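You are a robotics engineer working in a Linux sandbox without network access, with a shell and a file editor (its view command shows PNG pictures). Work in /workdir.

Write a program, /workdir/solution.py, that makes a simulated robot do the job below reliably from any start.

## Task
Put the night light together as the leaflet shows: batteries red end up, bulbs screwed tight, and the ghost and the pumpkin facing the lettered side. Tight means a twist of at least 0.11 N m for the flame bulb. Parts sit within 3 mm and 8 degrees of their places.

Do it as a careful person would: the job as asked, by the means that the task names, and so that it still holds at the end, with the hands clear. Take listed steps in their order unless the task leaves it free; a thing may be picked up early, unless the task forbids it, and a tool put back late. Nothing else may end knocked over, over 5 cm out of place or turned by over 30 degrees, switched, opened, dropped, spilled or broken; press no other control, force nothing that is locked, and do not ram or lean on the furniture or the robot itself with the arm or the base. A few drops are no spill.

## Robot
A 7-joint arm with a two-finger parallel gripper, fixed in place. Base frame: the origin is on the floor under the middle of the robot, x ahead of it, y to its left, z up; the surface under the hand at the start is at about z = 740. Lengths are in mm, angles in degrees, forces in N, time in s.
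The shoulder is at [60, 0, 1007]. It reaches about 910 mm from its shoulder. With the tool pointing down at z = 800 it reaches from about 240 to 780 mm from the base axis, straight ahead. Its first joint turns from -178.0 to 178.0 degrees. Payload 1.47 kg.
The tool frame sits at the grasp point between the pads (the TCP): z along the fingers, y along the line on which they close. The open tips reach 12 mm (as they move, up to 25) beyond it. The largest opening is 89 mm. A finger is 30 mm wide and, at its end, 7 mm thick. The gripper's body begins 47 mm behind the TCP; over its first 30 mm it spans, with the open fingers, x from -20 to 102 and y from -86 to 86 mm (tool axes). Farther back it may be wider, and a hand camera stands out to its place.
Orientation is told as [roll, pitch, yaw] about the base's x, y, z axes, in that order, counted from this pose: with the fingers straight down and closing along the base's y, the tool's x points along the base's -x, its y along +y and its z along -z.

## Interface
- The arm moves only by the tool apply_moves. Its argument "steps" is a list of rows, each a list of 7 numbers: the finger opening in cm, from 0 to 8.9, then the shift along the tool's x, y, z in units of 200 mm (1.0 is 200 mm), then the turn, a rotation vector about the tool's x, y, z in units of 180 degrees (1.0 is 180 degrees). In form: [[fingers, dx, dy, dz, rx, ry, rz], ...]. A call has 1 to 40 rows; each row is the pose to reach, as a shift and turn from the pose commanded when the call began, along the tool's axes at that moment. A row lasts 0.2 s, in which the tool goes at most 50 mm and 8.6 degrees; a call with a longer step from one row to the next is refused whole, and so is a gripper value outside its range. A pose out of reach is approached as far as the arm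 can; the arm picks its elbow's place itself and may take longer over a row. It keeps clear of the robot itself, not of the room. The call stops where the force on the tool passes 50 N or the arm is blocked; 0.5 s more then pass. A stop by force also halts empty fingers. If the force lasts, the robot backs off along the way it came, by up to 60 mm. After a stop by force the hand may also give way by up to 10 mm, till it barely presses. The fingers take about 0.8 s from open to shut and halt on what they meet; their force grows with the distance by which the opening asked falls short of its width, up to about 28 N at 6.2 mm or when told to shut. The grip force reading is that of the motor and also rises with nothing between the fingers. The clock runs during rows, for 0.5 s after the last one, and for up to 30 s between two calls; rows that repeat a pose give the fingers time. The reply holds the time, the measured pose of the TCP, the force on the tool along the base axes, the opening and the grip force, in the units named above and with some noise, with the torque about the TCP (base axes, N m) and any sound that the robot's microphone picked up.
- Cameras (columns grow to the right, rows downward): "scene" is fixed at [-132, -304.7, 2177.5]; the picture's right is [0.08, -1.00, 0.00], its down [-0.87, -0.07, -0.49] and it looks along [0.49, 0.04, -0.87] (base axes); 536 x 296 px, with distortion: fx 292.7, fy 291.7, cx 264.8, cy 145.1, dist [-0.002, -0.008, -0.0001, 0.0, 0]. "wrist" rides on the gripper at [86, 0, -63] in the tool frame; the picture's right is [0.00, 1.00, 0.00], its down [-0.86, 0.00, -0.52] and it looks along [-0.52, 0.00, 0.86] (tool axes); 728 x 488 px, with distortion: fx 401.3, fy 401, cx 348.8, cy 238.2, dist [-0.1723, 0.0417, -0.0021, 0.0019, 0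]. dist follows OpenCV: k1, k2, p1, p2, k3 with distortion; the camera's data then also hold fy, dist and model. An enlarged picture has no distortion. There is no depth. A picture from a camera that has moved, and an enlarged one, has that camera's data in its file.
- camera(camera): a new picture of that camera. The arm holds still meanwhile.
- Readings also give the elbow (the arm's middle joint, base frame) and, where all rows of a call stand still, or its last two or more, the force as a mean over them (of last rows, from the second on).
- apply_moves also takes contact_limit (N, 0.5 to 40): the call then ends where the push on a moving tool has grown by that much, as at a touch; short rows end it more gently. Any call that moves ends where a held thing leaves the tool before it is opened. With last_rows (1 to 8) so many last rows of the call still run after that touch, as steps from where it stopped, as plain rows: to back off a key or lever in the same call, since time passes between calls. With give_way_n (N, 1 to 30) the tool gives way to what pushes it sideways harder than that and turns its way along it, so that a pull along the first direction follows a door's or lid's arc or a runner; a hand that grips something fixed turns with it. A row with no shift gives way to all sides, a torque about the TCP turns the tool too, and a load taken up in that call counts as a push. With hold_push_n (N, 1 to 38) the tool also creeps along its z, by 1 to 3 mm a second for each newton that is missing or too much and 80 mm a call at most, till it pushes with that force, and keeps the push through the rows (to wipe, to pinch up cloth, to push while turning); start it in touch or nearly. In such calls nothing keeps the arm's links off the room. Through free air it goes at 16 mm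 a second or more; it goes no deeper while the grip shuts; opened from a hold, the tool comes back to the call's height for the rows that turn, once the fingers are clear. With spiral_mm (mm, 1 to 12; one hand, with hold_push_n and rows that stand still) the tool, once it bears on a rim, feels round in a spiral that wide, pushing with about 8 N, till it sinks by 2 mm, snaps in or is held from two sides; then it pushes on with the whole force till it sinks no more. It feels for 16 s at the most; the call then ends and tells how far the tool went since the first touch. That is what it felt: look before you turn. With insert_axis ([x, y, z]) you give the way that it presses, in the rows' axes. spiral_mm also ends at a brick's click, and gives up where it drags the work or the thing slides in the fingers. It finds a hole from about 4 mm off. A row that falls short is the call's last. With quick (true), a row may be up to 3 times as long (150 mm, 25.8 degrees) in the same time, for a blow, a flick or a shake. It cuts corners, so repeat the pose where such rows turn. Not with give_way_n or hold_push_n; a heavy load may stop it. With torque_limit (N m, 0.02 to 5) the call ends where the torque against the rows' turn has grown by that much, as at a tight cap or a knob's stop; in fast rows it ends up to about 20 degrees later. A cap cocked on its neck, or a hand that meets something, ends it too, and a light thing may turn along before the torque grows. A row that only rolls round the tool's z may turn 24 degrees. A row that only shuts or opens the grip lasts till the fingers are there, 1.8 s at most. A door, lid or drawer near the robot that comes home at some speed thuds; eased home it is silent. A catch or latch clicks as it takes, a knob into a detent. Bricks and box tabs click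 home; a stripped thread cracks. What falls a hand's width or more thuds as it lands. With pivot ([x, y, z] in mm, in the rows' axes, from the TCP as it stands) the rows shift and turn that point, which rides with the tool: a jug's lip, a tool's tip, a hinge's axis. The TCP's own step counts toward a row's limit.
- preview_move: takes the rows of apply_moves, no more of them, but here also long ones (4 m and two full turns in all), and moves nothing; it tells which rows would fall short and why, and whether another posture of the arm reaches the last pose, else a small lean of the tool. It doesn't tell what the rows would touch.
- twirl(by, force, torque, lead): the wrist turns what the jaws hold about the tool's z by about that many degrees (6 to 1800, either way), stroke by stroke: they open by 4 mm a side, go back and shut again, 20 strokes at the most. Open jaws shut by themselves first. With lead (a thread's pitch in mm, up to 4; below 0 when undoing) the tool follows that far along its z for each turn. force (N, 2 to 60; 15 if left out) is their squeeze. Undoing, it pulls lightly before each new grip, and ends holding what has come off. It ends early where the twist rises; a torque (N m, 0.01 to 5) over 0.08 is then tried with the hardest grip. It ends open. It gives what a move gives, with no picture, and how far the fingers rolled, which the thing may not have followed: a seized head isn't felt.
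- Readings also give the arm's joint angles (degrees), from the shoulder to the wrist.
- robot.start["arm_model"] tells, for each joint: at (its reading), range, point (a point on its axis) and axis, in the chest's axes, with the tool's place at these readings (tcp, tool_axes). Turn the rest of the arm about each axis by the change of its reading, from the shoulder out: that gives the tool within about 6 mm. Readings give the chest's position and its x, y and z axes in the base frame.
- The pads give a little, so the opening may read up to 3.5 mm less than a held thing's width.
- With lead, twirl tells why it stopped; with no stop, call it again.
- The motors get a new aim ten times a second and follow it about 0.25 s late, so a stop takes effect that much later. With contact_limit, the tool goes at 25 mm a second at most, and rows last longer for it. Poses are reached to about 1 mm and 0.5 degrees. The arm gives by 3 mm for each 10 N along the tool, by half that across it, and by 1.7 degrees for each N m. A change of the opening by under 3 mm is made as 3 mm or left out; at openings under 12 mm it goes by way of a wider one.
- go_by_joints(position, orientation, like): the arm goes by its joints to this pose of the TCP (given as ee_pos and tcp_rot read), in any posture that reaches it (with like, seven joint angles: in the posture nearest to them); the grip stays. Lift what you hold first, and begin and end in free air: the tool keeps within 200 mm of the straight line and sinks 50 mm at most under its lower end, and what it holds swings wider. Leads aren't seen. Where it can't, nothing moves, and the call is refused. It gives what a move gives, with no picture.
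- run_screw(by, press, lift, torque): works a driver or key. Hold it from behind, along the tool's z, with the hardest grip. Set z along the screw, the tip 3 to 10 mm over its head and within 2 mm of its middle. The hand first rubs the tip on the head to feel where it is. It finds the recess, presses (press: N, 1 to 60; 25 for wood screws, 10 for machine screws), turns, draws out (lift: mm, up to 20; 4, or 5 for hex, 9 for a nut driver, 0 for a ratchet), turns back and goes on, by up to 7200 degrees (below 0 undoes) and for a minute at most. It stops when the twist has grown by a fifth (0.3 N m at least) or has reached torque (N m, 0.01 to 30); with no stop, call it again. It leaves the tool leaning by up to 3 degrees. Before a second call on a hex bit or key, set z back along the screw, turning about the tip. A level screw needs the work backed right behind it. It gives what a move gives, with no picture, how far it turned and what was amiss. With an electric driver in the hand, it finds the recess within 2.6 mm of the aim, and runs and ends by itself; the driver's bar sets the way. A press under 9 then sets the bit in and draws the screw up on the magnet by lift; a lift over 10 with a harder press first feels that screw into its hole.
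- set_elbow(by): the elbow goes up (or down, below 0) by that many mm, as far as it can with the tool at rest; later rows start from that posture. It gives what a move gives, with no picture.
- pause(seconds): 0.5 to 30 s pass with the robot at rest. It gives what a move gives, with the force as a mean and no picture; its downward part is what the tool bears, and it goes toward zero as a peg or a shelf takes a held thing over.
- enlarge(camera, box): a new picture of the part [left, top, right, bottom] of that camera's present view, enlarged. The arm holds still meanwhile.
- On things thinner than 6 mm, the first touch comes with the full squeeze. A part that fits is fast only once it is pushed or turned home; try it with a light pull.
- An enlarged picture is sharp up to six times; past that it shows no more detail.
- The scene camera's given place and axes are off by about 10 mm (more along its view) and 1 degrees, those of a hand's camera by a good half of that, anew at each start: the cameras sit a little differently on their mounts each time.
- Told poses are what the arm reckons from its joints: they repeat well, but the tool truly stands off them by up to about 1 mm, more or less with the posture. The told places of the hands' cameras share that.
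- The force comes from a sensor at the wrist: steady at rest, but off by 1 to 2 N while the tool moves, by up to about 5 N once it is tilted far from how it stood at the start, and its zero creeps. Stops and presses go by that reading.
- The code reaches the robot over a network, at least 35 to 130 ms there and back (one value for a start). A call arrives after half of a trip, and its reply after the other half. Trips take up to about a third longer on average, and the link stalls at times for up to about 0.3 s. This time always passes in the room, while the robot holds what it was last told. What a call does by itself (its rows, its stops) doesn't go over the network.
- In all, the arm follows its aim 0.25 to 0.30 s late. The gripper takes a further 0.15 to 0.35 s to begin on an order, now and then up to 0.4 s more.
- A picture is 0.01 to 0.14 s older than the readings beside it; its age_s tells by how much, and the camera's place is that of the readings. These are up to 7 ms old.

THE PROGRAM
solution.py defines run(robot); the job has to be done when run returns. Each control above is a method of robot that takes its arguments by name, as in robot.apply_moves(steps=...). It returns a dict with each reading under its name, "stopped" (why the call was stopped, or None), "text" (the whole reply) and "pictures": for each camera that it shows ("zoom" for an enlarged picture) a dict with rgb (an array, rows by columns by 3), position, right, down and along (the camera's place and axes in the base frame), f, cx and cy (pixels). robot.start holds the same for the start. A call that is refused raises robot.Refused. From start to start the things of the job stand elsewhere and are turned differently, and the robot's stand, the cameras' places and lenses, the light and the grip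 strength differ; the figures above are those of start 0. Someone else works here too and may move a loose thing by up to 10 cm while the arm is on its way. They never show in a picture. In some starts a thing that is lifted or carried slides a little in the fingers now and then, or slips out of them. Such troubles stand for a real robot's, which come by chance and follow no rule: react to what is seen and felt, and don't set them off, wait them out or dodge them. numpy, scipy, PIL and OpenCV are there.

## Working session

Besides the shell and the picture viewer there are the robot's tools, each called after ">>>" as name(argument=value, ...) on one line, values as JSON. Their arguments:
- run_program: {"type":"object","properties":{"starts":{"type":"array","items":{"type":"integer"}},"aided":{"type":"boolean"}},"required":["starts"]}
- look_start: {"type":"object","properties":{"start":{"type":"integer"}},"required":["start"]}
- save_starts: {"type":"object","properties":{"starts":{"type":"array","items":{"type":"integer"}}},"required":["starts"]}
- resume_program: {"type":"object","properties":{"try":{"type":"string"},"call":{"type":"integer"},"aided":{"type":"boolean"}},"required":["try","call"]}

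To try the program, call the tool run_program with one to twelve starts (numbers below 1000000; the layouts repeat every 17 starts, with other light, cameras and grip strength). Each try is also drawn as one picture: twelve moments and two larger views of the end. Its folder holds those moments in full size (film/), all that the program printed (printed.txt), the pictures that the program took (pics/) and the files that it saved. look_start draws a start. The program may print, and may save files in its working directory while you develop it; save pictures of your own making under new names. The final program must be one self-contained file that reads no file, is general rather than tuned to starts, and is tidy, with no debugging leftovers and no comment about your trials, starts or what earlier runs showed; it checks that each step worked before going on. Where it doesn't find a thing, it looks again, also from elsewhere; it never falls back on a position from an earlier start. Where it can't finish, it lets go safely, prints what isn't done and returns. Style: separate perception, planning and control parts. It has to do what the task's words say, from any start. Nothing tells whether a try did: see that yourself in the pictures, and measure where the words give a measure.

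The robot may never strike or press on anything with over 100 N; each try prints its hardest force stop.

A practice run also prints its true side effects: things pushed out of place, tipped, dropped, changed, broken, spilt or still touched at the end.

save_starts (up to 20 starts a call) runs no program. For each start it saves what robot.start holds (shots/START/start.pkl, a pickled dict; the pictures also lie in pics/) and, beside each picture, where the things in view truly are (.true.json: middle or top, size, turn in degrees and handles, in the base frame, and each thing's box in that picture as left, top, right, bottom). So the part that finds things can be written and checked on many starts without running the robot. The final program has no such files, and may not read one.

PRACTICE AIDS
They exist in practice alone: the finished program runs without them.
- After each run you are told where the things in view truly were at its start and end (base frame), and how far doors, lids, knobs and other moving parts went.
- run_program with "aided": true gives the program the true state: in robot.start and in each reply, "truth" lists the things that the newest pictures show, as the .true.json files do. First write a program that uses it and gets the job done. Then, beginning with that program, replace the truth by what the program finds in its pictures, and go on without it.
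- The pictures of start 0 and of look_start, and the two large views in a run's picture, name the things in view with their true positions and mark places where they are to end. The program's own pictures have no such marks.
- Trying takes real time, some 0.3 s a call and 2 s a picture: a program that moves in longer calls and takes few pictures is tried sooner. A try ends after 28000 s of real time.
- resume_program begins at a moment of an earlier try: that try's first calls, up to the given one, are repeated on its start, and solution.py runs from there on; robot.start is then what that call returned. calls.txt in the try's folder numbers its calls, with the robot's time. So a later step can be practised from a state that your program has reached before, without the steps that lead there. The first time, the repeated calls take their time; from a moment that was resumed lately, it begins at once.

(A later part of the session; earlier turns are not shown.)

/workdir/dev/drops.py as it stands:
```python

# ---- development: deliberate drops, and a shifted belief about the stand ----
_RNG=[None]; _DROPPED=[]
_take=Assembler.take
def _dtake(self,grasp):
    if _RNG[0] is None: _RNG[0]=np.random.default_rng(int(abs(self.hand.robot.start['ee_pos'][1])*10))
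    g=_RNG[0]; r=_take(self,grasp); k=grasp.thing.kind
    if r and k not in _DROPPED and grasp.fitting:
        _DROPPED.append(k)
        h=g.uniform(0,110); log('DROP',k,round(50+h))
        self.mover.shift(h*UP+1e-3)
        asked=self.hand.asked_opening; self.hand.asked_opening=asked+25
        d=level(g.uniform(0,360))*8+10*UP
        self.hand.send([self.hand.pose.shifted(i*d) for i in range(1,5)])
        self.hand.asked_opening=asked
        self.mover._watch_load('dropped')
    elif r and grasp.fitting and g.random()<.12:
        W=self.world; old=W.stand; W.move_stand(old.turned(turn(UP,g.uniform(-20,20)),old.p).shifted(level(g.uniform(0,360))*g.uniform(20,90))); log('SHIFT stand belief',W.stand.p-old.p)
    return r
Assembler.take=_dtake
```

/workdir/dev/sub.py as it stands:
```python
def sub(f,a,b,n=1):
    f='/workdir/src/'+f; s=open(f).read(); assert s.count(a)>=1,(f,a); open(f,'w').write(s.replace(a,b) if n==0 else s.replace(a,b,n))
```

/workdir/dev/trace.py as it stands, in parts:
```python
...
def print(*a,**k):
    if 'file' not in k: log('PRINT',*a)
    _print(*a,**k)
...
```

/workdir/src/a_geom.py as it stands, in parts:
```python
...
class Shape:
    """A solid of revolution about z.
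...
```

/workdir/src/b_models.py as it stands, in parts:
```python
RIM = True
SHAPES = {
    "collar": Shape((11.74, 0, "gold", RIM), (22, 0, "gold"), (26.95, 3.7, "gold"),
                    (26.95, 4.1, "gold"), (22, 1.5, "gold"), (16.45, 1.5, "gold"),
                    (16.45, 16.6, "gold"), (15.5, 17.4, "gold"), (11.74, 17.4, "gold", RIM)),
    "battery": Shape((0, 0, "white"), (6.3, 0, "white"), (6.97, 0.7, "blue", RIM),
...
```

```bash
cd /workdir; export OMP_NUM_THREADS=1 OPENBLAS_NUM_THREADS=1; python3 - <<'E'
exec(open('/workdir/dev/sub.py').read())
sub('b_models.py' if 'Shape((11.74' in open('/workdir/src/b_models.py').read() else 'a_geom.py','Shape((11.74, 0, "gold", RIM)','Shape((11.74, 0.2, "gold", RIM)')
sub('b_models.py' if '(16.45, 16.6' in open('/workdir/src/b_models.py').read() else 'a_geom.py','(16.45, 16.6, "gold"), (15.5, 17.4, "gold"), (11.74, 17.4, "gold", RIM)','(16.45, 16.3, "gold"), (15.5, 17, "gold"), (11.74, 16.9, "gold", RIM)')
E
sed -i 's/self.hand.asked_opening=asked+25/self.hand.asked_opening=min(asked+25,89)/' dev/drops.py
cat src/e_calib.py src/f_kin.py src/g_plan.py
```

```text
def matched_rays(views):
    """For each pair of views, the rays (in their cameras' frames) to features seen in both."""
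    sift, matcher, features = cv2.SIFT_create(900, contrastThreshold=0.015), cv2.BFMatcher(), []
    for view in views:
        keys, looks = sift.detectAndCompute(cv2.cvtColor(view.rgb, cv2.COLOR_RGB2GRAY), None)
        if len(keys) > 20:
            rays = view.directions(np.array([key.pt for key in keys]) - 0.25)
            free = ~view.behind_fingers(view.camera(400 * rays), margin=4.0)
            features.append((view, rays[free], looks[free]))
    for i, (a, rays_a, looks_a) in enumerate(features):
        for b, rays_b, looks_b in features[:i]:
            pairs = [(m.queryIdx, m.trainIdx) for m, n in matcher.knnMatch(looks_a, looks_b, k=2)
                     if m.distance < 0.7 * n.distance]
            if len(pairs) > 10 and np.linalg.norm(a.eye - b.eye) > 20:
                yield a, b, rays_a[[m for m, _ in pairs]], rays_b[[n for _, n in pairs]]


def small_pose(x):
    return Pose(x[:3], Rotation.from_rotvec(x[3:6], degrees=True).as_matrix())


def ray_gaps(pairs, mount_error):
    """By how many pixels the matched rays pass each other."""
    gaps = [np.zeros(0)]
    for a, b, rays_a, rays_b in pairs:
        first, second = a.told @ mount_error, b.told @ mount_error
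        base, rays_b = unit(second.p - first.p), rays_b @ second.R.T
        normal_a, normal_b = np.cross(base, rays_a @ first.R.T), np.cross(base, rays_b)
        gaps.append(a.f[0] * np.sum(normal_a * rays_b, axis=1)
                    / np.sqrt(np.sum(normal_a ** 2 + normal_b ** 2, axis=1)))
    return np.concatenate(gaps)


def calibrate(views, world):
    """Finds how the camera sits on its mount, and refines the pose of the stand with it.

    The rays to matched features have to meet, and the tubes, whose height is known,
    have to fit their outlines. Returns the share of these that found an edge.
    """
    pairs, calibration, stand = list(matched_rays(views)), views[0].calibration, world.stand
    x = np.zeros(9)

    def stand_at(x):
        return Pose([*(stand.p[:2] + x[6:8]), MAT_Z], turn(UP, heading(stand.R[:, 0]) + x[8]))

    def feature_misfit(x, scale):
        gaps = ray_gaps(pairs, small_pose(x)) / scale
        softened = np.sign(gaps) * np.sqrt(np.log1p(gaps ** 2))
        return np.r_[softened * np.sqrt(15 / (len(gaps) + 15)), x / [6, 6, 6, 1, 1, 1, 20, 20, 10]]

    def apparent(x, view):
        return view.camera @ (view.told @ small_pose(x)).inverse() @ stand_at(x)

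    def outline_misfit(x, targets):
        return np.concatenate([weight * np.sum((apparent(x, view)(e.points) - target) * e.across, 1)
                               for view, e, target, weight in targets])

    x = least_squares(feature_misfit, x, args=(3.0,), x_scale="jac").x
    for span in (12.0, 7.0, 4.0, 2.0, 1.2):
        calibration.mount_error = small_pose(x)
        edges = [(view, Edges(view, STAND_BODY, stand_at(x), (), 1.3 * span)) for view in views]
        edges = [(view, e) for view, e in edges if len(e.points)]
        for spread in span * np.array([1, 0.7, 0.5, 0.35]) if edges else ():
            targets = []
            for view, e in edges:
                gaps, weight = e.match(apparent(x, view), spread)
                weight *= 100 / (len(gaps) + 100) / (0.4 ** 2 + e.pixel ** 2 + 0.1 * spread ** 2)
                targets.append((view, e, apparent(x, view)(e.points) + gaps[:, None] * e.across,
                                np.sqrt(weight)))
            x = least_squares(lambda x: np.r_[feature_misfit(x, 1.0), outline_misfit(x, targets)],
                              x, x_scale="jac", max_nfev=4).x
    calibration.mount_error, world.stand = small_pose(x), stand_at(x)
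    fixed = near(world.stand, 0.1, 0.001)
    return fit_outline(views, STAND_BODY, world.stand, fixed, spans=(1.5,))[1]


# =============================================================================
# Planning
# =============================================================================

class ArmModel:
    """Kinematics of the arm, for many poses at once."""

    def __init__(self, start):
        model, chest = start["arm_model"], np.array(start["chest position"])
        self.home = np.array(model["at"], float)
        self.limits = np.array(model["range"], float)
        self.points = np.array(model["point"]) + chest
        self.axes = unit(model["axis"])
        self.tool = Pose(np.array(model["tcp"]) + chest,
                         Rotation.from_matrix(np.array(model["tool_axes"]).T).as_matrix())
        self.shoulder = self.points[0]

    def forward(self, Q):
        """Tool places and orientations, and each joint's point and axis."""
        R, t = np.tile(np.eye(3), (len(Q), 1, 1)), np.zeros((len(Q), 3))
        points, axes = [], []
        for point, axis, angle in zip(self.points, self.axes, np.radians(Q - self.home).T):
            points.append(R @ point + t)
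            axes.append(R @ axis)
            K = np.cross(np.eye(3), axis)
            R = R @ (np.eye(3) + np.sin(angle)[:, None, None] * K
                     + (1 - np.cos(angle))[:, None, None] * (K @ K))
            t = points[-1] - R @ point
        return R @ self.tool.p + t, R @ self.tool.R, np.stack(points, 1), np.stack(axes, 1)

    def solve(self, poses):
        """Elbow-up joint angles for these poses, and how much each strains the arm.

        The strain is infinite where the pose is out of reach. The last joint may come out
        a little beyond its range: the arm makes that up by swinging its elbow.
        """
        p, R = np.array([x.p for x in poses]), np.array([x.R for x in poses])
        out = p - 247 * R[:, :, 2] - self.shoulder
        Q = np.tile([0.0, 10, 0, 100, 0, 60, 0], (len(p), 1))
        Q[:, 0] = np.degrees(np.arctan2(out[:, 1], out[:, 0]))
        spin = np.swapaxes(self.forward(Q)[1], 1, 2) @ R
        Q[:, 6] = np.degrees(np.arctan2(spin[:, 1, 0] - spin[:, 0, 1],
                                        spin[:, 0, 0] + spin[:, 1, 1]))
        low, high = self.limits[:, 0] + 6, self.limits[:, 1] - 6
        low[3], low[6], high[6] = 30, -720, 720
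        for i in range(45):
            tip, frame, points, axes = self.forward(Q)
            error = np.c_[p - tip, 200 * Rotation.from_matrix(
                R @ np.swapaxes(frame, 1, 2)).as_rotvec()]
            J = np.concatenate([np.cross(axes, tip[:, None] - points), 200 * axes], 2)
            inverse = J @ np.linalg.inv(np.swapaxes(J, 1, 2) @ J + 100 * np.eye(6))
            relax = -np.radians(Q) * [0, 0, 0.4, 0, 0.1, 0, 0] * (i < 33)
            wanted = error - np.einsum("nji,nj->ni", J, relax)
            step = np.degrees(relax + np.einsum("nij,nj->ni", inverse, wanted))
            step *= 15 / np.maximum(np.abs(step).max(axis=1, keepdims=True), 15)
            Q = np.clip(Q + step, low, high)
        Q[:, 6] = wrap(Q[:, 6])
        strain = (np.maximum(48 - Q[:, 3], 0) / 12 + np.maximum(Q[:, 3] - 150, 0) / 12
                  + (np.maximum(np.abs(Q[:, 6]) - 135, 0) / 25) ** 2
                  + np.maximum(np.abs(Q[:, 4]) - 45, 0) / 30 + np.maximum(12 - Q[:, 5], 0) / 40)
        return Q, np.where(np.linalg.norm(error, axis=1) > 1, np.inf, strain)


CORNERS = grid_points([0, 0.5, 1], [0, 1], [0, 1])


def hand_points(opening):
    low, high = hand_boxes(opening)
    return (low[:, None] + CORNERS * (high - low)[:, None]).reshape(-1, 3)


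def hand_gap(tool, opening, cloud, most=40.0):
    """The distance from the hand to the nearest of these points, up to a limit."""
    points, (lows, highs) = tool.local(cloud), hand_boxes(opening)
    points = points[np.all((points > lows.min(0) - most) & (points < highs.max(0) + most), axis=1)]
    for low, high in zip(lows, highs):
        close = points[np.all((points > low - most) & (points < high + most), axis=1)]
        if len(close):
            most = min(most, box_distance(close, low, high).min())
    return most


def by_cost(costs):
    """The indices of the finite costs, cheapest first."""
    return np.argsort(costs)[:np.isfinite(costs).sum()]


def approach(tool):
    """The way by which the hand comes to a grasp and leaves it."""
    return unit(UP - 1.5 * tool.axis)


class Router:
    """Finds viewpoints and ways that the arm reaches and that touch nothing."""

    def __init__(self, model, world, mount):
        self.model, self.world, self.mount = model, world, mount

    def floor_gap(self, tool, opening):
        points = tool(hand_points(opening))
        return (points[:, 2] - self.world.support(points, slack=4.0)).min()

    def arm_gap(self, joints, cloud):
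        """The room that the wrist and the forearm have."""
        points = self.model.forward(joints[None])[2][0]
        balls = np.vstack([np.linspace(points[3], points[5], 8), np.linspace(points[5], points[6], 4)])
        tall = cloud[cloud[:, 2] > balls[:, 2].min() - 100][::3]
        nearest = np.linalg.norm(tall[:, None] - balls, axis=2).min() if len(tall) else np.inf
        return min(nearest, balls[:, 2].min() - MAT_Z) - 60

    def ceiling(self):
        """The height above which the hand passes over the stand and all parts."""
        if self.world.stand is None:
            return DESK_Z + LEAFLET_TOP[2] + 20
        tops = [pose(shape.cloud)[:, 2].max() for shape, pose in self.world.solids()]
        return max(tops + [MAT_Z + TUBE_TOPS[1, 2]]) + 15

    def _overhead(self, pose, points, ceiling):
        """This pose, raised over the ceiling and drawn back from the leaflet."""
        pose = pose.shifted(max(0.0, ceiling - pose(points)[:, 2].min()) * UP)
        leaflet = self.world.leaflet
        if leaflet is not None:
            x, y, z = leaflet.local(pose(points)).T
            beside = (np.abs(x) < LEAFLET_HALF_WIDTH + 60) & (z < LEAFLET_TOP[2] + 40)
            if beside.any():
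                excess = (y - z * LEAFLET_TOP[1] / LEAFLET_TOP[2])[beside].max() + 35
                pose = pose.shifted(-max(0.0, excess) * leaflet.R[:, 1])
        return pose

    def within_reach(self, pose):
        inward = unit((self.model.shoulder - pose.p) * [1, 1, 0])
        options = [pose.shifted(d * inward) for d in (0, 15, 30, 50, 75, 105, 140, -30, -60)]
        Q, strain = self.model.solve(options)
        best = np.argmin(np.where(np.isfinite(strain), np.arange(len(options)), 99))
        return options[best], Q[best]

    def aloft(self, pose):
        """This orientation, high over the leaflet and near the robot, with its joint angles."""
        outward = (pose.p - 150 * pose.axis - self.model.shoulder) * [1, 1, 0]
        wrist = self.model.shoulder + unit(outward) * np.clip(np.linalg.norm(outward), 360, 460)
        place = [*(wrist + 150 * pose.axis)[:2], DESK_Z + LEAFLET_TOP[2] + 90]
        return self.within_reach(Pose(place, pose.R))

    def route(self, start, joints, goal, opening, load):
        """Waypoints up, over everything, to above the goal, and the joint angles there."""
        points, ceiling = np.vstack([hand_points(opening), load]), self.ceiling()
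        first, q_first = self.within_reach(self._overhead(start, points, ceiling))
        last, q_last = self.within_reach(self._overhead(goal, points, ceiling))
        roll = self.model.solve([goal])[0][0, 6]
        q_first[6] = joints[6] + wrap(q_first[6] - joints[6])
        q_last[6] = roll + wrap(q_last[6] - roll)
        count = 1 + int(max(np.linalg.norm(last.p - first.p) / 34,
                            np.abs(q_last - q_first).max() / 7))
        t = np.arange(1, count + 1)[:, None] / count
        frames = self.model.forward(q_first + t * (q_last - q_first))[1]
        way = [self._overhead(Pose(p, R), points, ceiling)
               for p, R in zip(first.p + t * (last.p - first.p), frames)]
        return [first] + way[:-1] + [last], q_last

    def tool_for_view(self, target, azimuth, elevation, distance, roll=0.0):
        """The tool pose from which the camera looks at the target toward this azimuth."""
        along = turn(level(azimuth + 90), elevation) @ level(azimuth)
        right = turn(along, roll) @ level(azimuth + 90)
        camera = Pose(target - distance * along, np.array([right, np.cross(along, right), along]).T)
        return camera @ self.mount.inverse()

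    def best_free(self, tools, costs, joints, opening=89.0, room=20.0):
        """The cheapest of these tool poses that is in reach and in free air, or None."""
        Q, strain = self.model.solve(tools)
        total = np.asarray(costs) + strain + np.abs(Q[:, 6] - joints[6]) / 400
        cloud = self.world.obstacles()
        lowest = self.ceiling() - MAT_Z if self.world.stand is None else 50
        for i in by_cost(total):
            if min(hand_gap(tools[i], opening, cloud), self.arm_gap(Q[i], cloud),
                   self.floor_gap(tools[i], opening) - lowest) > room:
                return tools[i]
        return None

    def overview(self, target, joints, height=430.0):
        """A pose from which the camera looks about straight down on the target."""
        outward = heading(target - self.model.shoulder)
        facing = outward if self.world.mat is None else heading(self.world.mat.R[:, 1])
        options = [(elevation, less, twist) for elevation in (88, 78, 68, 58)
                   for less in (0, 50, 100) for twist in (0, 25, -25, 50, -50)]
        tools = [self.tool_for_view(target, outward, elevation, height - less,
                                    180 + twist + wrap(outward - facing))
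                 for elevation, less, twist in options]
        return self.best_free(tools, [(90 - elevation) / 20 + less / 60 + abs(twist) / 25
                                      for elevation, less, twist in options], joints)

    def close_view(self, target, joints, azimuth=None, elevation=50.0, distance=210.0):
        """A pose for a near look at the target, toward about this azimuth if one is given."""
        outward = heading(target - self.model.shoulder)
        options = [(az, el, roll) for el in (elevation, elevation + 12, elevation + 24)
                   for az in (np.arange(0, 360, 30) + outward + 15 if azimuth is None
                              else azimuth + np.array([0, 15, -15, 30, -30, 45, -45]))
                   for roll in (0, 35, -35, 80, -80, 180)]
        tools = [self.tool_for_view(target, az, el, distance, roll) for az, el, roll in options]
        costs = [(0 if azimuth is None else abs(az - azimuth) / 20) + (el - elevation) / 12
                 + (angle_between(tool.axis, -UP) / 45) ** 2
                 for (az, el, _), tool in zip(options, tools)]
        return self.best_free(tools, costs, joints)

    def calibration_views(self, joints):
        """Poses about the stand that differ in roll, lean and height."""
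        middle = self.world.stand([0, 0, 110])
        outward = heading(middle - self.model.shoulder)
        for roll, lean, height, back in ((35, 0, 150, 40), (110, 0, 110, 0), (180, 25, 190, 20),
                                         (250, 0, 110, 0), (290, 20, 140, 0)):
            tools = [Pose(middle + height * UP - (back + more) * level(outward),
                          turn(UP, outward + roll + twist) @ turn(EY, lean) @ TOOL_DOWN)
                     for more in (0, 30, 60, 120) for twist in (0, 15, -15)]
            tool = self.best_free(tools, np.arange(len(tools)) / 10, joints, room=30.0)
            if tool is not None:
                yield tool
```

```bash
cd /workdir; cat src/h_grasp.py src/k_hand.py src/l_mover.py
```

```text
HOVER = 70.0
PAD_HALF, PAD_LENGTH = 15.0, 30.0
MOST_LEAN = 62.0
LEAST_GAP = 2.5
DETOUR = 6.0  # the cost from which it pays to put a part down and take it anew


class Grasp(NamedTuple):
    thing: Thing
    fitting: bool  # whether the thing can go on its tube in this grasp
    held: Pose  # the thing in the tool's frame
    width: float
    opening: float  # of the fingers on their way to it
    skew: float  # by which the closing fingers turn a lying thing
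    cost: float

    @property
    def tool(self):
        return skewed(self.thing, self.skew) @ self.held.inverse()


def skewed(thing, skew):
    return thing.pose.turned(turn(UP, skew), thing.middle)


def grasp_frame(azimuth, pitch):
    """A tool orientation in a thing's frame that closes across the thing's axis.

    At pitch 0 the fingers point down that axis; more pitch lowers the camera.
    """
    return turn(UP, azimuth) @ turn(EY, -pitch) @ TOOL_DOWN


@cache
def pad_places(name, pitch, fitting, best):
    """Where the middle of the finger tips may lie (outward, height) on a part, and the costs."""
    kind, frame = KINDS[name], grasp_frame(0, pitch)
    low, _, high = kind.band
    tips = grid_points(np.arange(-14, 15), [0], np.arange(low - 14, high + 12))
    keep_out = {"collar": (22, 6.9), "battery": (10, 27) if fitting else None}.get(name)
    if name == "collar" and abs(pitch) > 90:
        (low, best, high), keep_out = (1, 4, 7), None
    heights = np.arange(low, high + 0.5)
    on_pad = (heights[:, None] * UP - tips[:, None]) @ frame
    depth = np.minimum.reduce([PAD_HALF - np.abs(on_pad[..., 0]), -on_pad[..., 2],
                               PAD_LENGTH + on_pad[..., 2]])
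    hold = np.clip(depth / 3, 0, 1)
    length = hold.sum(axis=1)
    hold /= np.maximum(length, 1e-6)[:, None]
    costs = (np.maximum(min(11, high - low) - length, 0) / 3 + np.abs(hold @ heights - best) / 12
             + np.abs(np.sum(hold * on_pad[..., 0], axis=1)) / 15
             - np.sum(hold * on_pad[..., 2], axis=1) / 60)
    usable = length > 3.2
    if keep_out:
        barred = (grid_points(np.linspace(-1, 1, 23) * keep_out[0], [0],
                              keep_out[1] - np.arange(0, 30, 2)) - tips[:, None]) @ frame
        usable &= ~np.any((np.abs(barred[..., 0]) < PAD_HALF) & (barred[..., 2] < 0), axis=1)
    order = by_cost(np.where(usable, costs, np.inf))
    return tips[order], costs[order]


def grip_width(name, pitch):
    return 2 * SHAPES[name].radius if name == "collar" and abs(pitch) > 90 else KINDS[name].width


def crowding(gap):
    return np.inf if gap < LEAST_GAP else (max(0.0, 12 - gap) / 4.5) ** 2


def cheapest(grasps):
    return min(filter(None, grasps), default=None, key=lambda grasp: grasp.cost)


def failures_near(thing, tool):
    """How often taking a thing has failed with the tool turned about so."""
    return sum(np.linalg.norm(turn_vector(tool.R.T @ R)) < 15 for R in thing.failures)


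class Planner(Router):
    """Chooses how to take a part, and how to put it on its tube or down on the mat."""

    def reach(self, tools, rise=50.0):
        """The joint angles at these poses, and the most strain on the ways to and from them."""
        Q, strain = self.model.solve([tool.shifted(shift) for tool in tools
                                      for shift in (0, HOVER * approach(tool), rise * UP)])
        return Q[::3], strain.reshape(-1, 3).max(axis=1)

    def room(self, tool, joints, opening, cloud):
        """The least gap that the hand has at this pose and on its ways to and from it."""
        hover = HOVER * approach(tool)
        shifts = [t * hover for t in (0, 0.2, 0.5, 1)] + [20 * UP, 50 * UP, hover + 50 * UP]
        gap = self.arm_gap(joints, cloud)
        cloud = cloud[np.sum((cloud - tool([0, 0, -110])) ** 2, axis=1) < 250 ** 2]
        for shift in shifts:
            if gap >= LEAST_GAP:
                gap = min(gap, hand_gap(tool.shifted(shift), opening, cloud, 12.0))
        return gap

    def _candidates(self, thing, fitting):
        """For each orientation of the tool, the best place of the pads that clears the desk."""
        low_side, azimuths = heading(thing.pose.R.T @ -UP), np.arange(0, 360, 15)
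        if 60 < thing.tilt < 120:
            azimuths = np.add.outer([0, 180], [0, 4, -4, 8, -8, 13, -13, 20, -20, 30, -30]).ravel()
        heights = KINDS[thing.kind].band[1:2]
        if thing.kind == "battery" and not fitting:
            heights = (25, 14, 36, 6, 44)
        for pitch, height in product(range(-10, 81, 10) if fitting else range(-170, 181, 10), heights):
            tips, costs = pad_places(thing.kind, pitch, fitting, height)
            width = grip_width(thing.kind, pitch)
            corners = grid_points([-PAD_HALF, PAD_HALF], [-width / 2 - 11, width / 2 + 11], [0])
            for azimuth in low_side + azimuths:
                R = thing.pose.R @ grasp_frame(azimuth, pitch)
                lean = angle_between(R[:, 2], -UP)
                if lean > MOST_LEAN or not len(tips):
                    continue
                places = thing.pose(tips @ turn(UP, azimuth).T)
                ends = places[:, None] + corners @ R.T
                gaps = (ends[..., 2] - self.world.support(ends, 3.0)).min(axis=1)
                total = np.where(gaps > 1.8, costs + np.maximum(4 - gaps, 0) / 5, np.inf)
                i = total.argmin()
                cost, style = total[i] + (lean / 55) ** 2 + abs(R[2, 1]) * 4, (pitch, height, i)
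                cost += abs(height - heights[0]) / 30
                if fitting:
                    cost += (pitch / 40) ** 2 + 0.8 * (pitch < 0)
                if fitting and thing.kind in FACES:
                    cost, style = cost + min(2.0, (wrap(azimuth - 90) / 50) ** 2), (pitch, azimuth)
                if np.isfinite(cost):
                    yield Pose(places[i] - tip_depth(width) * R[:, 2], R), width, cost, style

    def _best_transfer(self, thing, fitting, setting_for, skew=0.0):
        """The grasp that, with the best setting down that it allows, costs least."""
        pose, slack = skewed(thing, skew), abs(np.sin(np.radians(skew))) * thing.shape.height
        options = list(self._candidates(Thing(thing.kind, pose), fitting))
        if not options:
            return None
        Q, strain = self.reach([option[0] for option in options])
        costs = strain + abs(skew) / 8 + [cost + 2 * failures_near(thing, tool)
                                          for tool, _, cost, _ in options]
        cloud, settings, best, limit = self.world.obstacles(without=[thing]), {}, None, np.inf
        for i in by_cost(costs):
            tool, width, _, style = options[i]
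            if best and costs[i] + min(2.0, *settings.values()) > limit - 0.2:
                break
            if costs[i] + settings.get(style, 0) >= limit:
                continue
            cost, opening = min(
                ((costs[i] + extra + crowding(self.room(tool, Q[i], opening, cloud)), opening)
                 for opening, extra in ((width + slack + 14, 0), (width + slack + 7, 1))
                 if self.floor_gap(tool, opening) >= 1), default=(np.inf, None))
            held = tool.inverse() @ pose
            if cost < limit and style not in settings:
                settings[style] = setting_for(thing, held, width)[1]
            if cost < limit and cost + settings[style] < limit:
                limit = cost + settings[style]
                best = Grasp(thing, fitting, held, width, opening, skew, limit)
        return best

    def _best_setting(self, thing, held, opening, goals, costs, rise=50.0):
        """The cheapest of these poses of a held thing, to be reached from above, and its cost."""
        tools = [goal @ held.inverse() for goal in goals]
        Q, strain = self.reach(tools, rise)
        costs, cloud = strain + costs, self.world.obstacles(without=[thing])
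        best, limit = None, np.inf
        for i in by_cost(costs):
            if costs[i] >= limit:
                break
            if self.floor_gap(tools[i], opening) > 1.0:
                cost = costs[i] + crowding(self.room(tools[i], Q[i], opening, cloud))
                if cost < limit:
                    best, limit = goals[i], cost
        return best, limit

    def fitting(self, thing, held, width, tube, joints=None):
        """The pose at which a held part is let go on its tube, and its cost.

        As a last resort a face goes on the wrong way round; it stands upright at least then.
        """
        entering, engaged, let_go, _ = KINDS[thing.kind].heights
        height = engaged - 3 if thing.kind == "battery" else let_go
        spins = np.arange(0, 360, 30 if thing.kind in FACES else 15)
        goals = [self.world.tube_top(tube) @ Pose(height * UP, turn(UP, spin)) for spin in spins]
        costs = (spins > 0) * (DETOUR + 2.0 if thing.kind in FACES else 0.0)
        if joints is not None:
            Q = self.model.solve([goal @ held.inverse() for goal in goals])[0]
            costs += np.abs(Q[:, 6] - joints[6]) / 400
        return self._best_setting(thing, held, width + 9, goals, costs, entering + 35 - height)

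    def _free_spots(self, thing):
        """A few roomy places on the mat, well within reach."""
        spots = self.world.mat(grid_points(np.arange(-380, 381, 20), np.arange(-110, 111, 20), [0]))
        cloud = self.world.obstacles(without=[thing])[::4, :2]
        room = np.array([np.linalg.norm(cloud - spot[:2], axis=1).min() for spot in spots])
        reach = np.linalg.norm((spots - self.model.shoulder)[:, :2], axis=1)
        costs = (np.maximum(110 - room, 0) / 25 + np.maximum(np.abs(reach - 500) - 60, 0) / 50
                 + np.linalg.norm(spots - thing.middle, axis=1) / 1000)
        chosen = []
        for i in by_cost(np.where(room > thing.shape.reach + 10, costs, np.inf)):
            if len(chosen) < 3 and all(np.linalg.norm(spots[i] - spot) > 70 for spot, _ in chosen):
                chosen.append((spots[i], costs[i]))
        return chosen

    def parking(self, thing, held, width, spots=None):
        """The pose at which a held part is put down on the mat, to be taken anew, and its cost."""
        azimuth = heading(held.R.T @ EY) - 90
        goals, costs, next_tools = [], [], []
        for (spot, cost), tilt, flip, yaw in product(spots or self._free_spots(thing),
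                                                     KINDS[thing.kind].rests, (0, 180), range(0, 360, 30)):
            rest = rest_pose(self.world, thing.shape, spot, tilt, yaw)
            goal = rest @ Pose(R=turn(UP, flip - azimuth))
            lean = angle_between((goal @ held.inverse()).axis, -UP)
            if lean <= MOST_LEAN and (tilt or not flip):
                again = grasp_frame(0, max(0, tilt - 45))
                goals.append(goal)
                next_tools.append(rest @ Pose(thing.shape.middle - 25 * again[:, 2], again))
                costs.append(cost + (lean / 55) ** 2 + (tilt / 60) ** 2)
        if not goals:
            return None, np.inf
        costs = costs + np.minimum(self.model.solve(next_tools)[1], 5)
        return self._best_setting(thing, held, width + 9, goals, costs)

    def any_place(self, thing):
        """A pose just over the mat for a held part, tilted as it is."""
        spot = (self._free_spots(thing) or [(self.world.mat.p, 0)])[0][0]
        return thing.pose.shifted(spot + thing.shape.rest_height(thing.tilt) * UP - thing.middle)

    def grasp_to_fit(self, thing, tube):
        return self._best_transfer(thing, True, lambda *grip: self.fitting(*grip, tube))

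    def grasp_to_park(self, thing):
        """In a narrow place, the fingers may meet a lying part askew."""
        spots, best = self._free_spots(thing), None
        for skew in (0, 15, -15, 30, -30) if 60 < thing.tilt < 120 else (0,):
            if best is None or best.cost > 5 + abs(skew) / 8:
                best = cheapest([best, self._best_transfer(
                    thing, False, lambda *grip: self.parking(*grip, spots), skew)])
        return best

    def next_grasp(self, kind, tube):
        """The best grasp toward putting a part of this kind on the tube, or None.

        It may be one that only parks the part, or a neighbour that is in the way.
        """
        parts = self.world.loose(kind)
        parts = [part for part in parts if self.world.perched(part)] or parts
        direct = cheapest(self.grasp_to_fit(part, tube) for part in parts)
        if direct and (direct.cost < DETOUR or direct.thing.parked):
            return direct
        neighbours = [thing for thing in self.world.loose() if thing.kind not in (kind, "cup")
                      and any(np.linalg.norm(thing.middle - part.middle) < 110 for part in parts)]
        return (cheapest(self.grasp_to_park(part) for part in parts if not part.parked) or direct
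                or cheapest(self.grasp_to_park(thing) for thing in neighbours + parts))

    def release_height(self, thing, top):
        """How low over a tube's top the held part can go before the hand touches something."""
        _, engaged, let_go, _ = KINDS[thing.kind].heights
        cloud = self.world.obstacles()
        for height in np.arange(let_go - 0.5, engaged - 2):
            tool = Pose(top.p + height * UP, thing.pose.upright().R) @ thing.held.inverse()
            if hand_gap(tool, KINDS[thing.kind].width + 2, cloud) > LEAST_GAP:
                return height
        return engaged - 2

    def screwing(self, bulb, joints):
        """The tool's pose for turning a bulb that sits on its tube."""
        place = bulb.pose.p + (6 + tip_depth(KINDS["bulb"].width)) * UP
        tools = [Pose(place, turn(UP, roll) @ TOOL_DOWN) for roll in np.arange(0, 360, 15)]
        Q, strain = self.reach(tools)
        cloud = self.world.obstacles(without=[bulb])
        costs = [s + abs(q[6]) / 100 + abs(q[6] - joints[6]) / 400
                 + crowding(self.room(tool, q, 47.0, cloud)) for tool, q, s in zip(tools, Q, strain)]
        return tools[np.argmin(costs)] if np.isfinite(min(costs)) else None


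# =============================================================================
# Control
# =============================================================================

def reported_pose(reply):
    turned = Rotation.from_euler("xyz", reply["tcp_rot"], degrees=True).as_matrix()
    return Pose(reply["ee_pos"], turned @ TOOL_DOWN)


def between(a, b, t):
    spin = Rotation.from_rotvec(t * turn_vector(a.R.T @ b.R), degrees=True).as_matrix()
    return Pose(a.p + t * (b.p - a.p), a.R @ spin)


class Hand:
    """Moves the tool and the fingers, and takes the pictures."""

    MAX_ROWS = 40

    def __init__(self, robot):
        self.robot, self.reply = robot, robot.start
        self.model = ArmModel(robot.start)
        self.asked_opening = 89.0
        self.calibration = Calibration()
        self.first_picture = robot.start["pictures"]["wrist"]
        self.told_mount = self.pose.inverse() @ self._view(self.first_picture).told

    @property
    def pose(self):
        return reported_pose(self.reply)

    @property
    def joints(self):
        return np.array(self.reply["joint angles"], float)

    @property
    def opening(self):
        return float(self.reply["opening"])

    @property
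    def force(self):
        return np.array(self.reply["ft_force"], float)

    def send(self, poses, **options):
        """One call through these poses. Returns why it stopped, or None."""
        base = self.pose
        rows = [[self.asked_opening / 10, *(base.local(pose.p) / 200),
                 *(turn_vector(base.R.T @ pose.R) / 180)] for pose in poses]
        self.reply = self.robot.apply_moves(steps=np.array(rows).tolist(), **options)
        short = [key for key in self.reply if key.startswith("out of reach")]
        return self.reply["stopped"] or (short[0] if short else None)

    def move(self, *waypoints, step=35.0, **options):
        """Goes straight from waypoint to waypoint. Returns why it stopped, or None."""
        poses = [self.pose]
        for goal in waypoints:
            start = poses[-1]
            count = int(np.ceil(max(np.linalg.norm(goal.p - start.p) / step, 1e-6,
                                    np.linalg.norm(turn_vector(start.R.T @ goal.R)) / 7.5)))
            poses += [between(start, goal, (i + 1) / count) for i in range(count)]
        poses = poses[1:]
        while poses:
            base = self.pose.R
            count = 1
            while (count < min(len(poses), self.MAX_ROWS)
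                   and np.linalg.norm(turn_vector(base.T @ poses[count].R)) < 100):
                count += 1
            stopped = self.send(poses[:count], **options)
            if stopped:
                return stopped
            poses = poses[count:]
        return None

    def set_fingers(self, opening):
        self.asked_opening = float(np.clip(opening, 0, 89))
        return self.send([self.pose] * 2)

    def go_by_joints(self, pose, joints):
        orientation = Rotation.from_matrix(pose.R @ TOOL_DOWN.T).as_euler("xyz", degrees=True)
        try:
            self.reply = self.robot.go_by_joints(position=pose.p.tolist(),
                                                 orientation=orientation.tolist(),
                                                 like=joints.tolist())
        except self.robot.Refused as refusal:
            return str(refusal)
        return self.reply["stopped"]

    def twirl(self, degrees, torque):
        """Screws what lies between the fingers. Returns whether the twist rose to the torque."""
        self.reply = self.robot.twirl(by=degrees, force=15, torque=torque,
                                      lead=float(np.sign(degrees)) * THREAD_PITCH)
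        self.asked_opening = self.opening
        return "rose to the torque" in (self.reply["stopped"] or "")

    def _view(self, picture):
        return View(picture, self.pose, self.opening, self.calibration)

    def look(self):
        return self._view(self.robot.camera(camera="wrist")["pictures"]["wrist"])

    def present_view(self):
        """The camera's geometry as it stands now, without a new picture."""
        view = self._view(self.first_picture)
        view.told = self.pose @ self.told_mount
        return view

    def look_at(self, points):
        """An enlarged picture that takes in these points."""
        view = self.present_view()
        pixels = np.clip(view.project(points), 0, view.size)
        low, high = pixels.min(axis=0), pixels.max(axis=0)
        half = view.size / 2 * np.clip(((high - low) / view.size).max(), 1 / 6, 1)
        middle = np.clip((low + high) / 2, half, view.size - half)
        box = np.r_[middle - half, middle + half].round().astype(int).tolist()
        return self._view(self.robot.enlarge(camera="wrist", box=box)["pictures"]["zoom"])


class Setback(Exception):
    """A step went otherwise than planned."""


class Mover:
    """Takes the hand about the desk, and watches over what it holds."""

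    SQUEEZE = 8.0

    def __init__(self, hand, planner):
        self.hand, self.planner, self.world = hand, planner, planner.world

    def go(self, *waypoints, **options):
        """Goes straight through these poses. Returns why it stopped, or None."""
        stopped = self.hand.move(*waypoints, **options)
        self._watch_load(stopped)
        return stopped

    def shift(self, by, **options):
        return self.go(self.hand.pose.shifted(by), **options)

    def _watch_load(self, stopped):
        hand, load = self.hand, self.world.load
        if load is None:
            return
        if stopped:
            hand.set_fingers(hand.asked_opening)
        load.pose = hand.pose @ load.held
        if hand.opening < hand.asked_opening + 1.5:
            self.world.lose(load)
            raise Setback(f"the {load.kind} slipped out of the fingers")

    def _fly(self, goal):
        """Goes over everything to above the goal. Returns whether the posture is as planned."""
        hand, load = self.hand, self.world.load
        cargo = np.zeros((0, 3)) if load is None else load.held(load.shape.cloud[::5])
        way, joints = self.planner.route(hand.pose, hand.joints, goal, hand.asked_opening, cargo)
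        return not self.go(*way) and np.abs(hand.joints - joints).max() < 35

    def untwist(self, goal):
        """Brings the arm into its elbow-up posture for the goal, high in free air."""
        self.go(self.planner.aloft(self.hand.pose)[0])
        self._watch_load(self.hand.go_by_joints(*self.planner.aloft(goal)))

    def travel(self, goal):
        """Goes to a pose in free air, coming down on it with care."""
        if not self._fly(goal):
            self.untwist(goal)
            self._fly(goal)
        above = self.hand.pose
        if not above.close_to(goal, 400, 10):
            raise Setback("the arm doesn't get there")
        stopped = self.go(goal, contact_limit=8) if not above.close_to(goal, 2, 1) else None
        if stopped and not self.hand.pose.close_to(goal, 4, 2):
            self.go(above)
            raise Setback("the way down is barred")

    def grip(self, grasp):
        """Goes from above to the grasp, and shuts the fingers on the thing."""
        hand, thing, tool = self.hand, grasp.thing, grasp.tool
        tool = tool.shifted(max(0.0, 1.5 - self.planner.floor_gap(tool, grasp.width)) * UP)
        hover = tool.shifted(HOVER * approach(tool))
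        self.go(hover)
        stopped = (self.go(tool.shifted(8 * approach(tool)), step=4, contact_limit=4)
                   or self.go(tool, step=1.5, contact_limit=3))
        if hand.pose.close_to(tool, 4, 3):
            if stopped:
                self.shift(1.0 * UP)
            hand.set_fingers(grasp.width - self.SQUEEZE)
            if abs(hand.opening + 0.7 - grasp.width) < 3.5:
                thing.pose = skewed(thing, grasp.skew)
                thing.held = hand.pose.inverse() @ thing.pose
                return
            hand.set_fingers(grasp.opening)
        self.go(hover, step=15)
        raise Setback(f"the fingers missed the {thing.kind}")

    def release(self):
        """Opens the fingers and draws them away."""
        self.world.load.held = None
        self.hand.set_fingers(self.hand.opening + 10)
        self.shift(HOVER * approach(self.hand.pose), step=15)
```

```bash
cd /workdir; cat dev/trace.py; ls runs | tail -15
```

```text
# ---- development tracing ----
import pickle, time, traceback
np.set_printoptions(suppress=True,precision=1,linewidth=200)
_L=open('dev.log','w'); _S={'n':0,'A':None,'t0':time.time(),'truth':None}; _SNAP=[]
def log(*a):
    A=_S['A']; print('%4d %5.0fs'%(_S['n'],A.hand.reply['clock'] if A else 0),*a,file=_L,flush=True)
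_print=print
def print(*a,**k):
    if 'file' not in k: log('PRINT',*a)
    _print(*a,**k)
class _Robot:
    def __init__(s,r): s._r=r; s.start=r.start; s.Refused=r.Refused
    def __getattr__(s,k):
        f=getattr(s._r,k)
        def g(**kw):
            _S['n']+=1
            try: r=f(**kw)
            except s.Refused as e: _S['n']-=_S.get('uncount',0); log('REFUSED',k,str(e)[:150]); raise
            if r.get('truth'): _S['truth']=r['truth']
            st=r.get('stopped'); snd=[(a,b) for a,b in r.items() if 'sound' in a or 'heard' in a]
            if st or snd: log('  stop',k,(st or '')[:90],r.get('ft_force'),snd or '')
            return r
        return g
def _pl(x):
    if isinstance(x,Pose): return ('P',x.p,x.R)
    if isinstance(x,Thing): return ('T',{k:_pl(v) for k,v in x.__dict__.items() if k!='shape'})
    if isinstance(x,list): return [_pl(v) for v in x]
    return x
def _state():
    A=_S['A']; return dict(n=_S['n'],world={k:_pl(v) for k,v in A.world.__dict__.items()},mount=_pl(A.hand.calibration.mount_error),balance=A.hand.calibration.balance,asked=A.hand.asked_opening,joints=A.hand.joints,tool=_pl(A.hand.pose),opening=A.hand.opening)
_view0=Hand._view
def _view(self,p):
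    v=_view0(self,p)
    if _S['A'] and p is not self.first_picture: _SNAP.append(dict(_state(),pic={k:x for k,x in p.items() if k!='rgb'}))
    return v
Hand._view=_view
NAMES={'collar':'drip collar','battery':'battery','bulb':'flame bulb','ghost':'ghost shade','pumpkin':'pumpkin shade','corn':'candy corn shade'}
def _terr(t):
    T=[x for x in _S['truth'] or [] if x['name']==NAMES.get(t.kind)]
    if not T: return ''
    x=min(T,key=lambda x:np.linalg.norm(x['centre']-t.middle)); return 'err %s tilt %.0f/%.0f'%(t.middle-x['centre'],t.tilt,x['tilt'])+(' yaw %.0f'%wrap(heading(t.pose.R[:,0])-x['yaw']) if t.kind in FACES else '')
def _wrapf(name,after,before=None,cls=None):
    f=getattr(cls,name) if cls else globals()[name]
    def g(*a,**k):
        b=before(*a,**k) if before else None
        r=f(*a,**k); after(r,b,*a); return r
    setattr(cls,name,g) if cls else globals().__setitem__(name,g)
_fo=fit_outline
def fit_outline(*a,**k):
    r=_fo(*a,**k); _S['share']=round(r[1],2); return r
def _pitch(h):
    e=h.R.T@UP; y=h.R.T@EY; return np.degrees(np.arctan2(e@np.cross(y,UP),-e[2]))
_wrapf('relocate',lambda r,b,v,w,t:log(' relocate',t.kind,r,_S['share'],t.pose.p-b.p,_terr(t)),lambda v,w,t:t.pose)
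_wrapf('find_in_hand',lambda r,b,v,w,t:log(' in_hand',r,_S['share'],t.held.p-b.p,'%.1f'%angle_between(t.held.axis,b.axis)),lambda v,w,t:t.held)
_wrapf('follow_stand',lambda r,b,v,w:log(' stand',r,_S['share'],w.stand.p-b.p),lambda v,w:w.stand)
_wrapf('find_candle',lambda r,b,v,w,i:log(' candle',round(r[1],2),r[0].p-w.tube_top(i).p))
_wrapf('find_on_tube',lambda r,b,v,w,t,top:log(' on_tube',t.kind,r,_S['share'],top.local(t.pose.p),_terr(t)))
_wrapf('read_face',lambda r,b,v,w,t:log(' face',t.kind,r,'%.0f'%wrap(heading(t.pose.R[:,0])-heading(b.R[:,0])),_terr(t)),lambda v,w,t:t.pose)
_wrapf('find_stand',lambda r,b,v,w:log(' find_stand',len(v),_S.get('share'),r and (r.p,round(heading(r.R[:,0]),1))))
_wrapf('vanished',lambda r,b,v,w:r and log(' vanished',[(t.kind,t.middle) for t in r]))
_wrapf('find_parts',lambda r,b,v,w,*a:log(' parts',len(v),[(t.kind,w.mat.local(t.middle)[:2].round().tolist(),round(t.tilt)) for t in w.things if t not in b and t.kind!='cup'],'missing',[k for k in KINDS if w.missing(k)]),lambda v,w,*a:list(w.things))
_wrapf('calibrate',lambda r,b,v,w:log(' calibrate',len(v),round(r,2),v[0].calibration.mount_error.p,turn_vector(v[0].calibration.mount_error.R),w.stand.p,w.stand.p-b.p),lambda v,w:w.stand)
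_wrapf('next_grasp',lambda g,b,s,k,i:log('GRASP',k,i,g and (g.thing.kind,'fit' if g.fitting else 'PARK','cost %.1f skew %d lean %.0f pitch %.0f'%(g.cost,g.skew,angle_between(g.tool.axis,-UP),_pitch(g.held)),g.thing.middle)),cls=Planner)
_wrapf('grip',lambda r,b,s,g:log(' grip',s.hand.opening,s.hand.reply['grasp_force'],s.hand.pose.p-g.tool.p,s.hand.joints),cls=Mover)
_wrapf('untwist',lambda r,b,s,g:log(' untwist',b,s.hand.joints),lambda s,g:s.hand.joints,cls=Mover)
_wrapf('lower',lambda r,b,s,t,top:log(' lower',r,top.local(t.pose.p),s.hand.force,s.hand.joints),cls=Assembler)
_wrapf('twirl',lambda r,b,s,*a:log(' twirl',r,s.reply.get('fingers rolled'),s.pose.p-b.p),lambda s,*a:s.pose,cls=Hand)
_STATES=[]
_wrapf('attempt',lambda *a:None,lambda s,k,i:(_STATES.append(_state()),log('STEP',k,i,'real %.0f cpu %.0f'%(time.time()-_S['t0'],time.process_time()))),cls=Assembler)
_init=Assembler.__init__
def _ainit(s,r): _init(s,r); _S['A']=s
Assembler.__init__=_ainit
_run=run
def run(robot):
    try: _run(_Robot(robot))
    except Exception: log(traceback.format_exc()); raise
    finally:
        pickle.dump(dict(snaps=_SNAP,states=_STATES,start={k:v for k,v in robot.start.items() if k!='pictures'}),open('snap.pkl','wb')); log('END real %.0f'%(time.time()-_S['t0']))
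019_start30
019_start31
019_start33
019_start34
019_start35
024_start211
024_start215
024_start218
024_start222
024_start228
024_start229
024_start239
024_start246
024_start268
024_start31
```

```bash
cd /workdir; awk 'length>100 {print FILENAME":"FNR": "$0}' src/*.py; python3 -m pyflakes --version 2>&1 | head -1; cat dev/sub.py; cat src/*.py > /tmp/all.py; python3 - <<'E'
import ast,re
s=open('/tmp/all.py').read(); t=ast.parse(s)
names=[]
for n in ast.walk(t):
    if isinstance(n,(ast.FunctionDef,ast.ClassDef)): names.append(n.name)
for n in t.body:
    if isinstance(n,ast.Assign):
        for x in ast.walk(n.targets[0]):
            if isinstance(x,ast.Name): names.append(x.id)
    if isinstance(n,(ast.Import,ast.ImportFrom)):
        names+=[a.asname or a.name for a in n.names]
print([n for n in set(names) if len(re.findall(r'\b'+n+r'\b',s))<2])
E
```

```text
src/d2_find.py:32:     return Skin(np.vstack([sheet, desk]), normals, ["print"] * len(sheet) + ["wood"] * len(desk), 10)
src/d2_find.py:69:             cell = skin.cell * np.sum((view.eye - middle) ** 2) / np.sum((view.eye - places) ** 2, 1)
src/d2_find.py:198:         return np.r_[leaning / lean, (other(shape.middle)[2] - z) / (3.0 if uneven else 0.7 if upright else 1.2)]
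src/d2_find.py:229:         hollow = np.mean([hollowness(view, fit[0]) for view in views]) if thing.kind in SHADES else 0
src/d2_find.py:234:         lies = [evidence.search(skin, rest_pose(world, shape, thing.middle, tilt, yaw), shape.middle,
src/d2_find.py:236:                 for tilt in KINDS[thing.kind].rests for yaw in range(0, 360 if tilt % 180 else 1, 30)]
src/g_plan.py:43:         balls = np.vstack([np.linspace(points[3], points[5], 8), np.linspace(points[5], points[6], 4)])
src/h_grasp.py:107:         for pitch, height in product(range(-10, 81, 10) if fitting else range(-170, 181, 10), heights):
src/h_grasp.py:207:                                                      KINDS[thing.kind].rests, (0, 180), range(0, 360, 30)):
src/h_grasp.py:270:                  + crowding(self.room(tool, q, 47.0, cloud)) for tool, q, s in zip(tools, Q, strain)]
src/n_job.py:177:                 thing.tube, thing.pose = tube, self.placed(thing, top, seated if thing.tight else let_go)
src/n_job.py:222:         return self.world.tube_top(thing.tube).local(thing.pose.p) - KINDS[thing.kind].heights[3] * UP
python3.13: No module named pyflakes
def sub(f,a,b,n=1):
    f='/workdir/src/'+f; s=open(f).read(); assert s.count(a)>=1,(f,a); open(f,'w').write(s.replace(a,b) if n==0 else s.replace(a,b,n))
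['__matmul__', 'on_level', '__call__']
```

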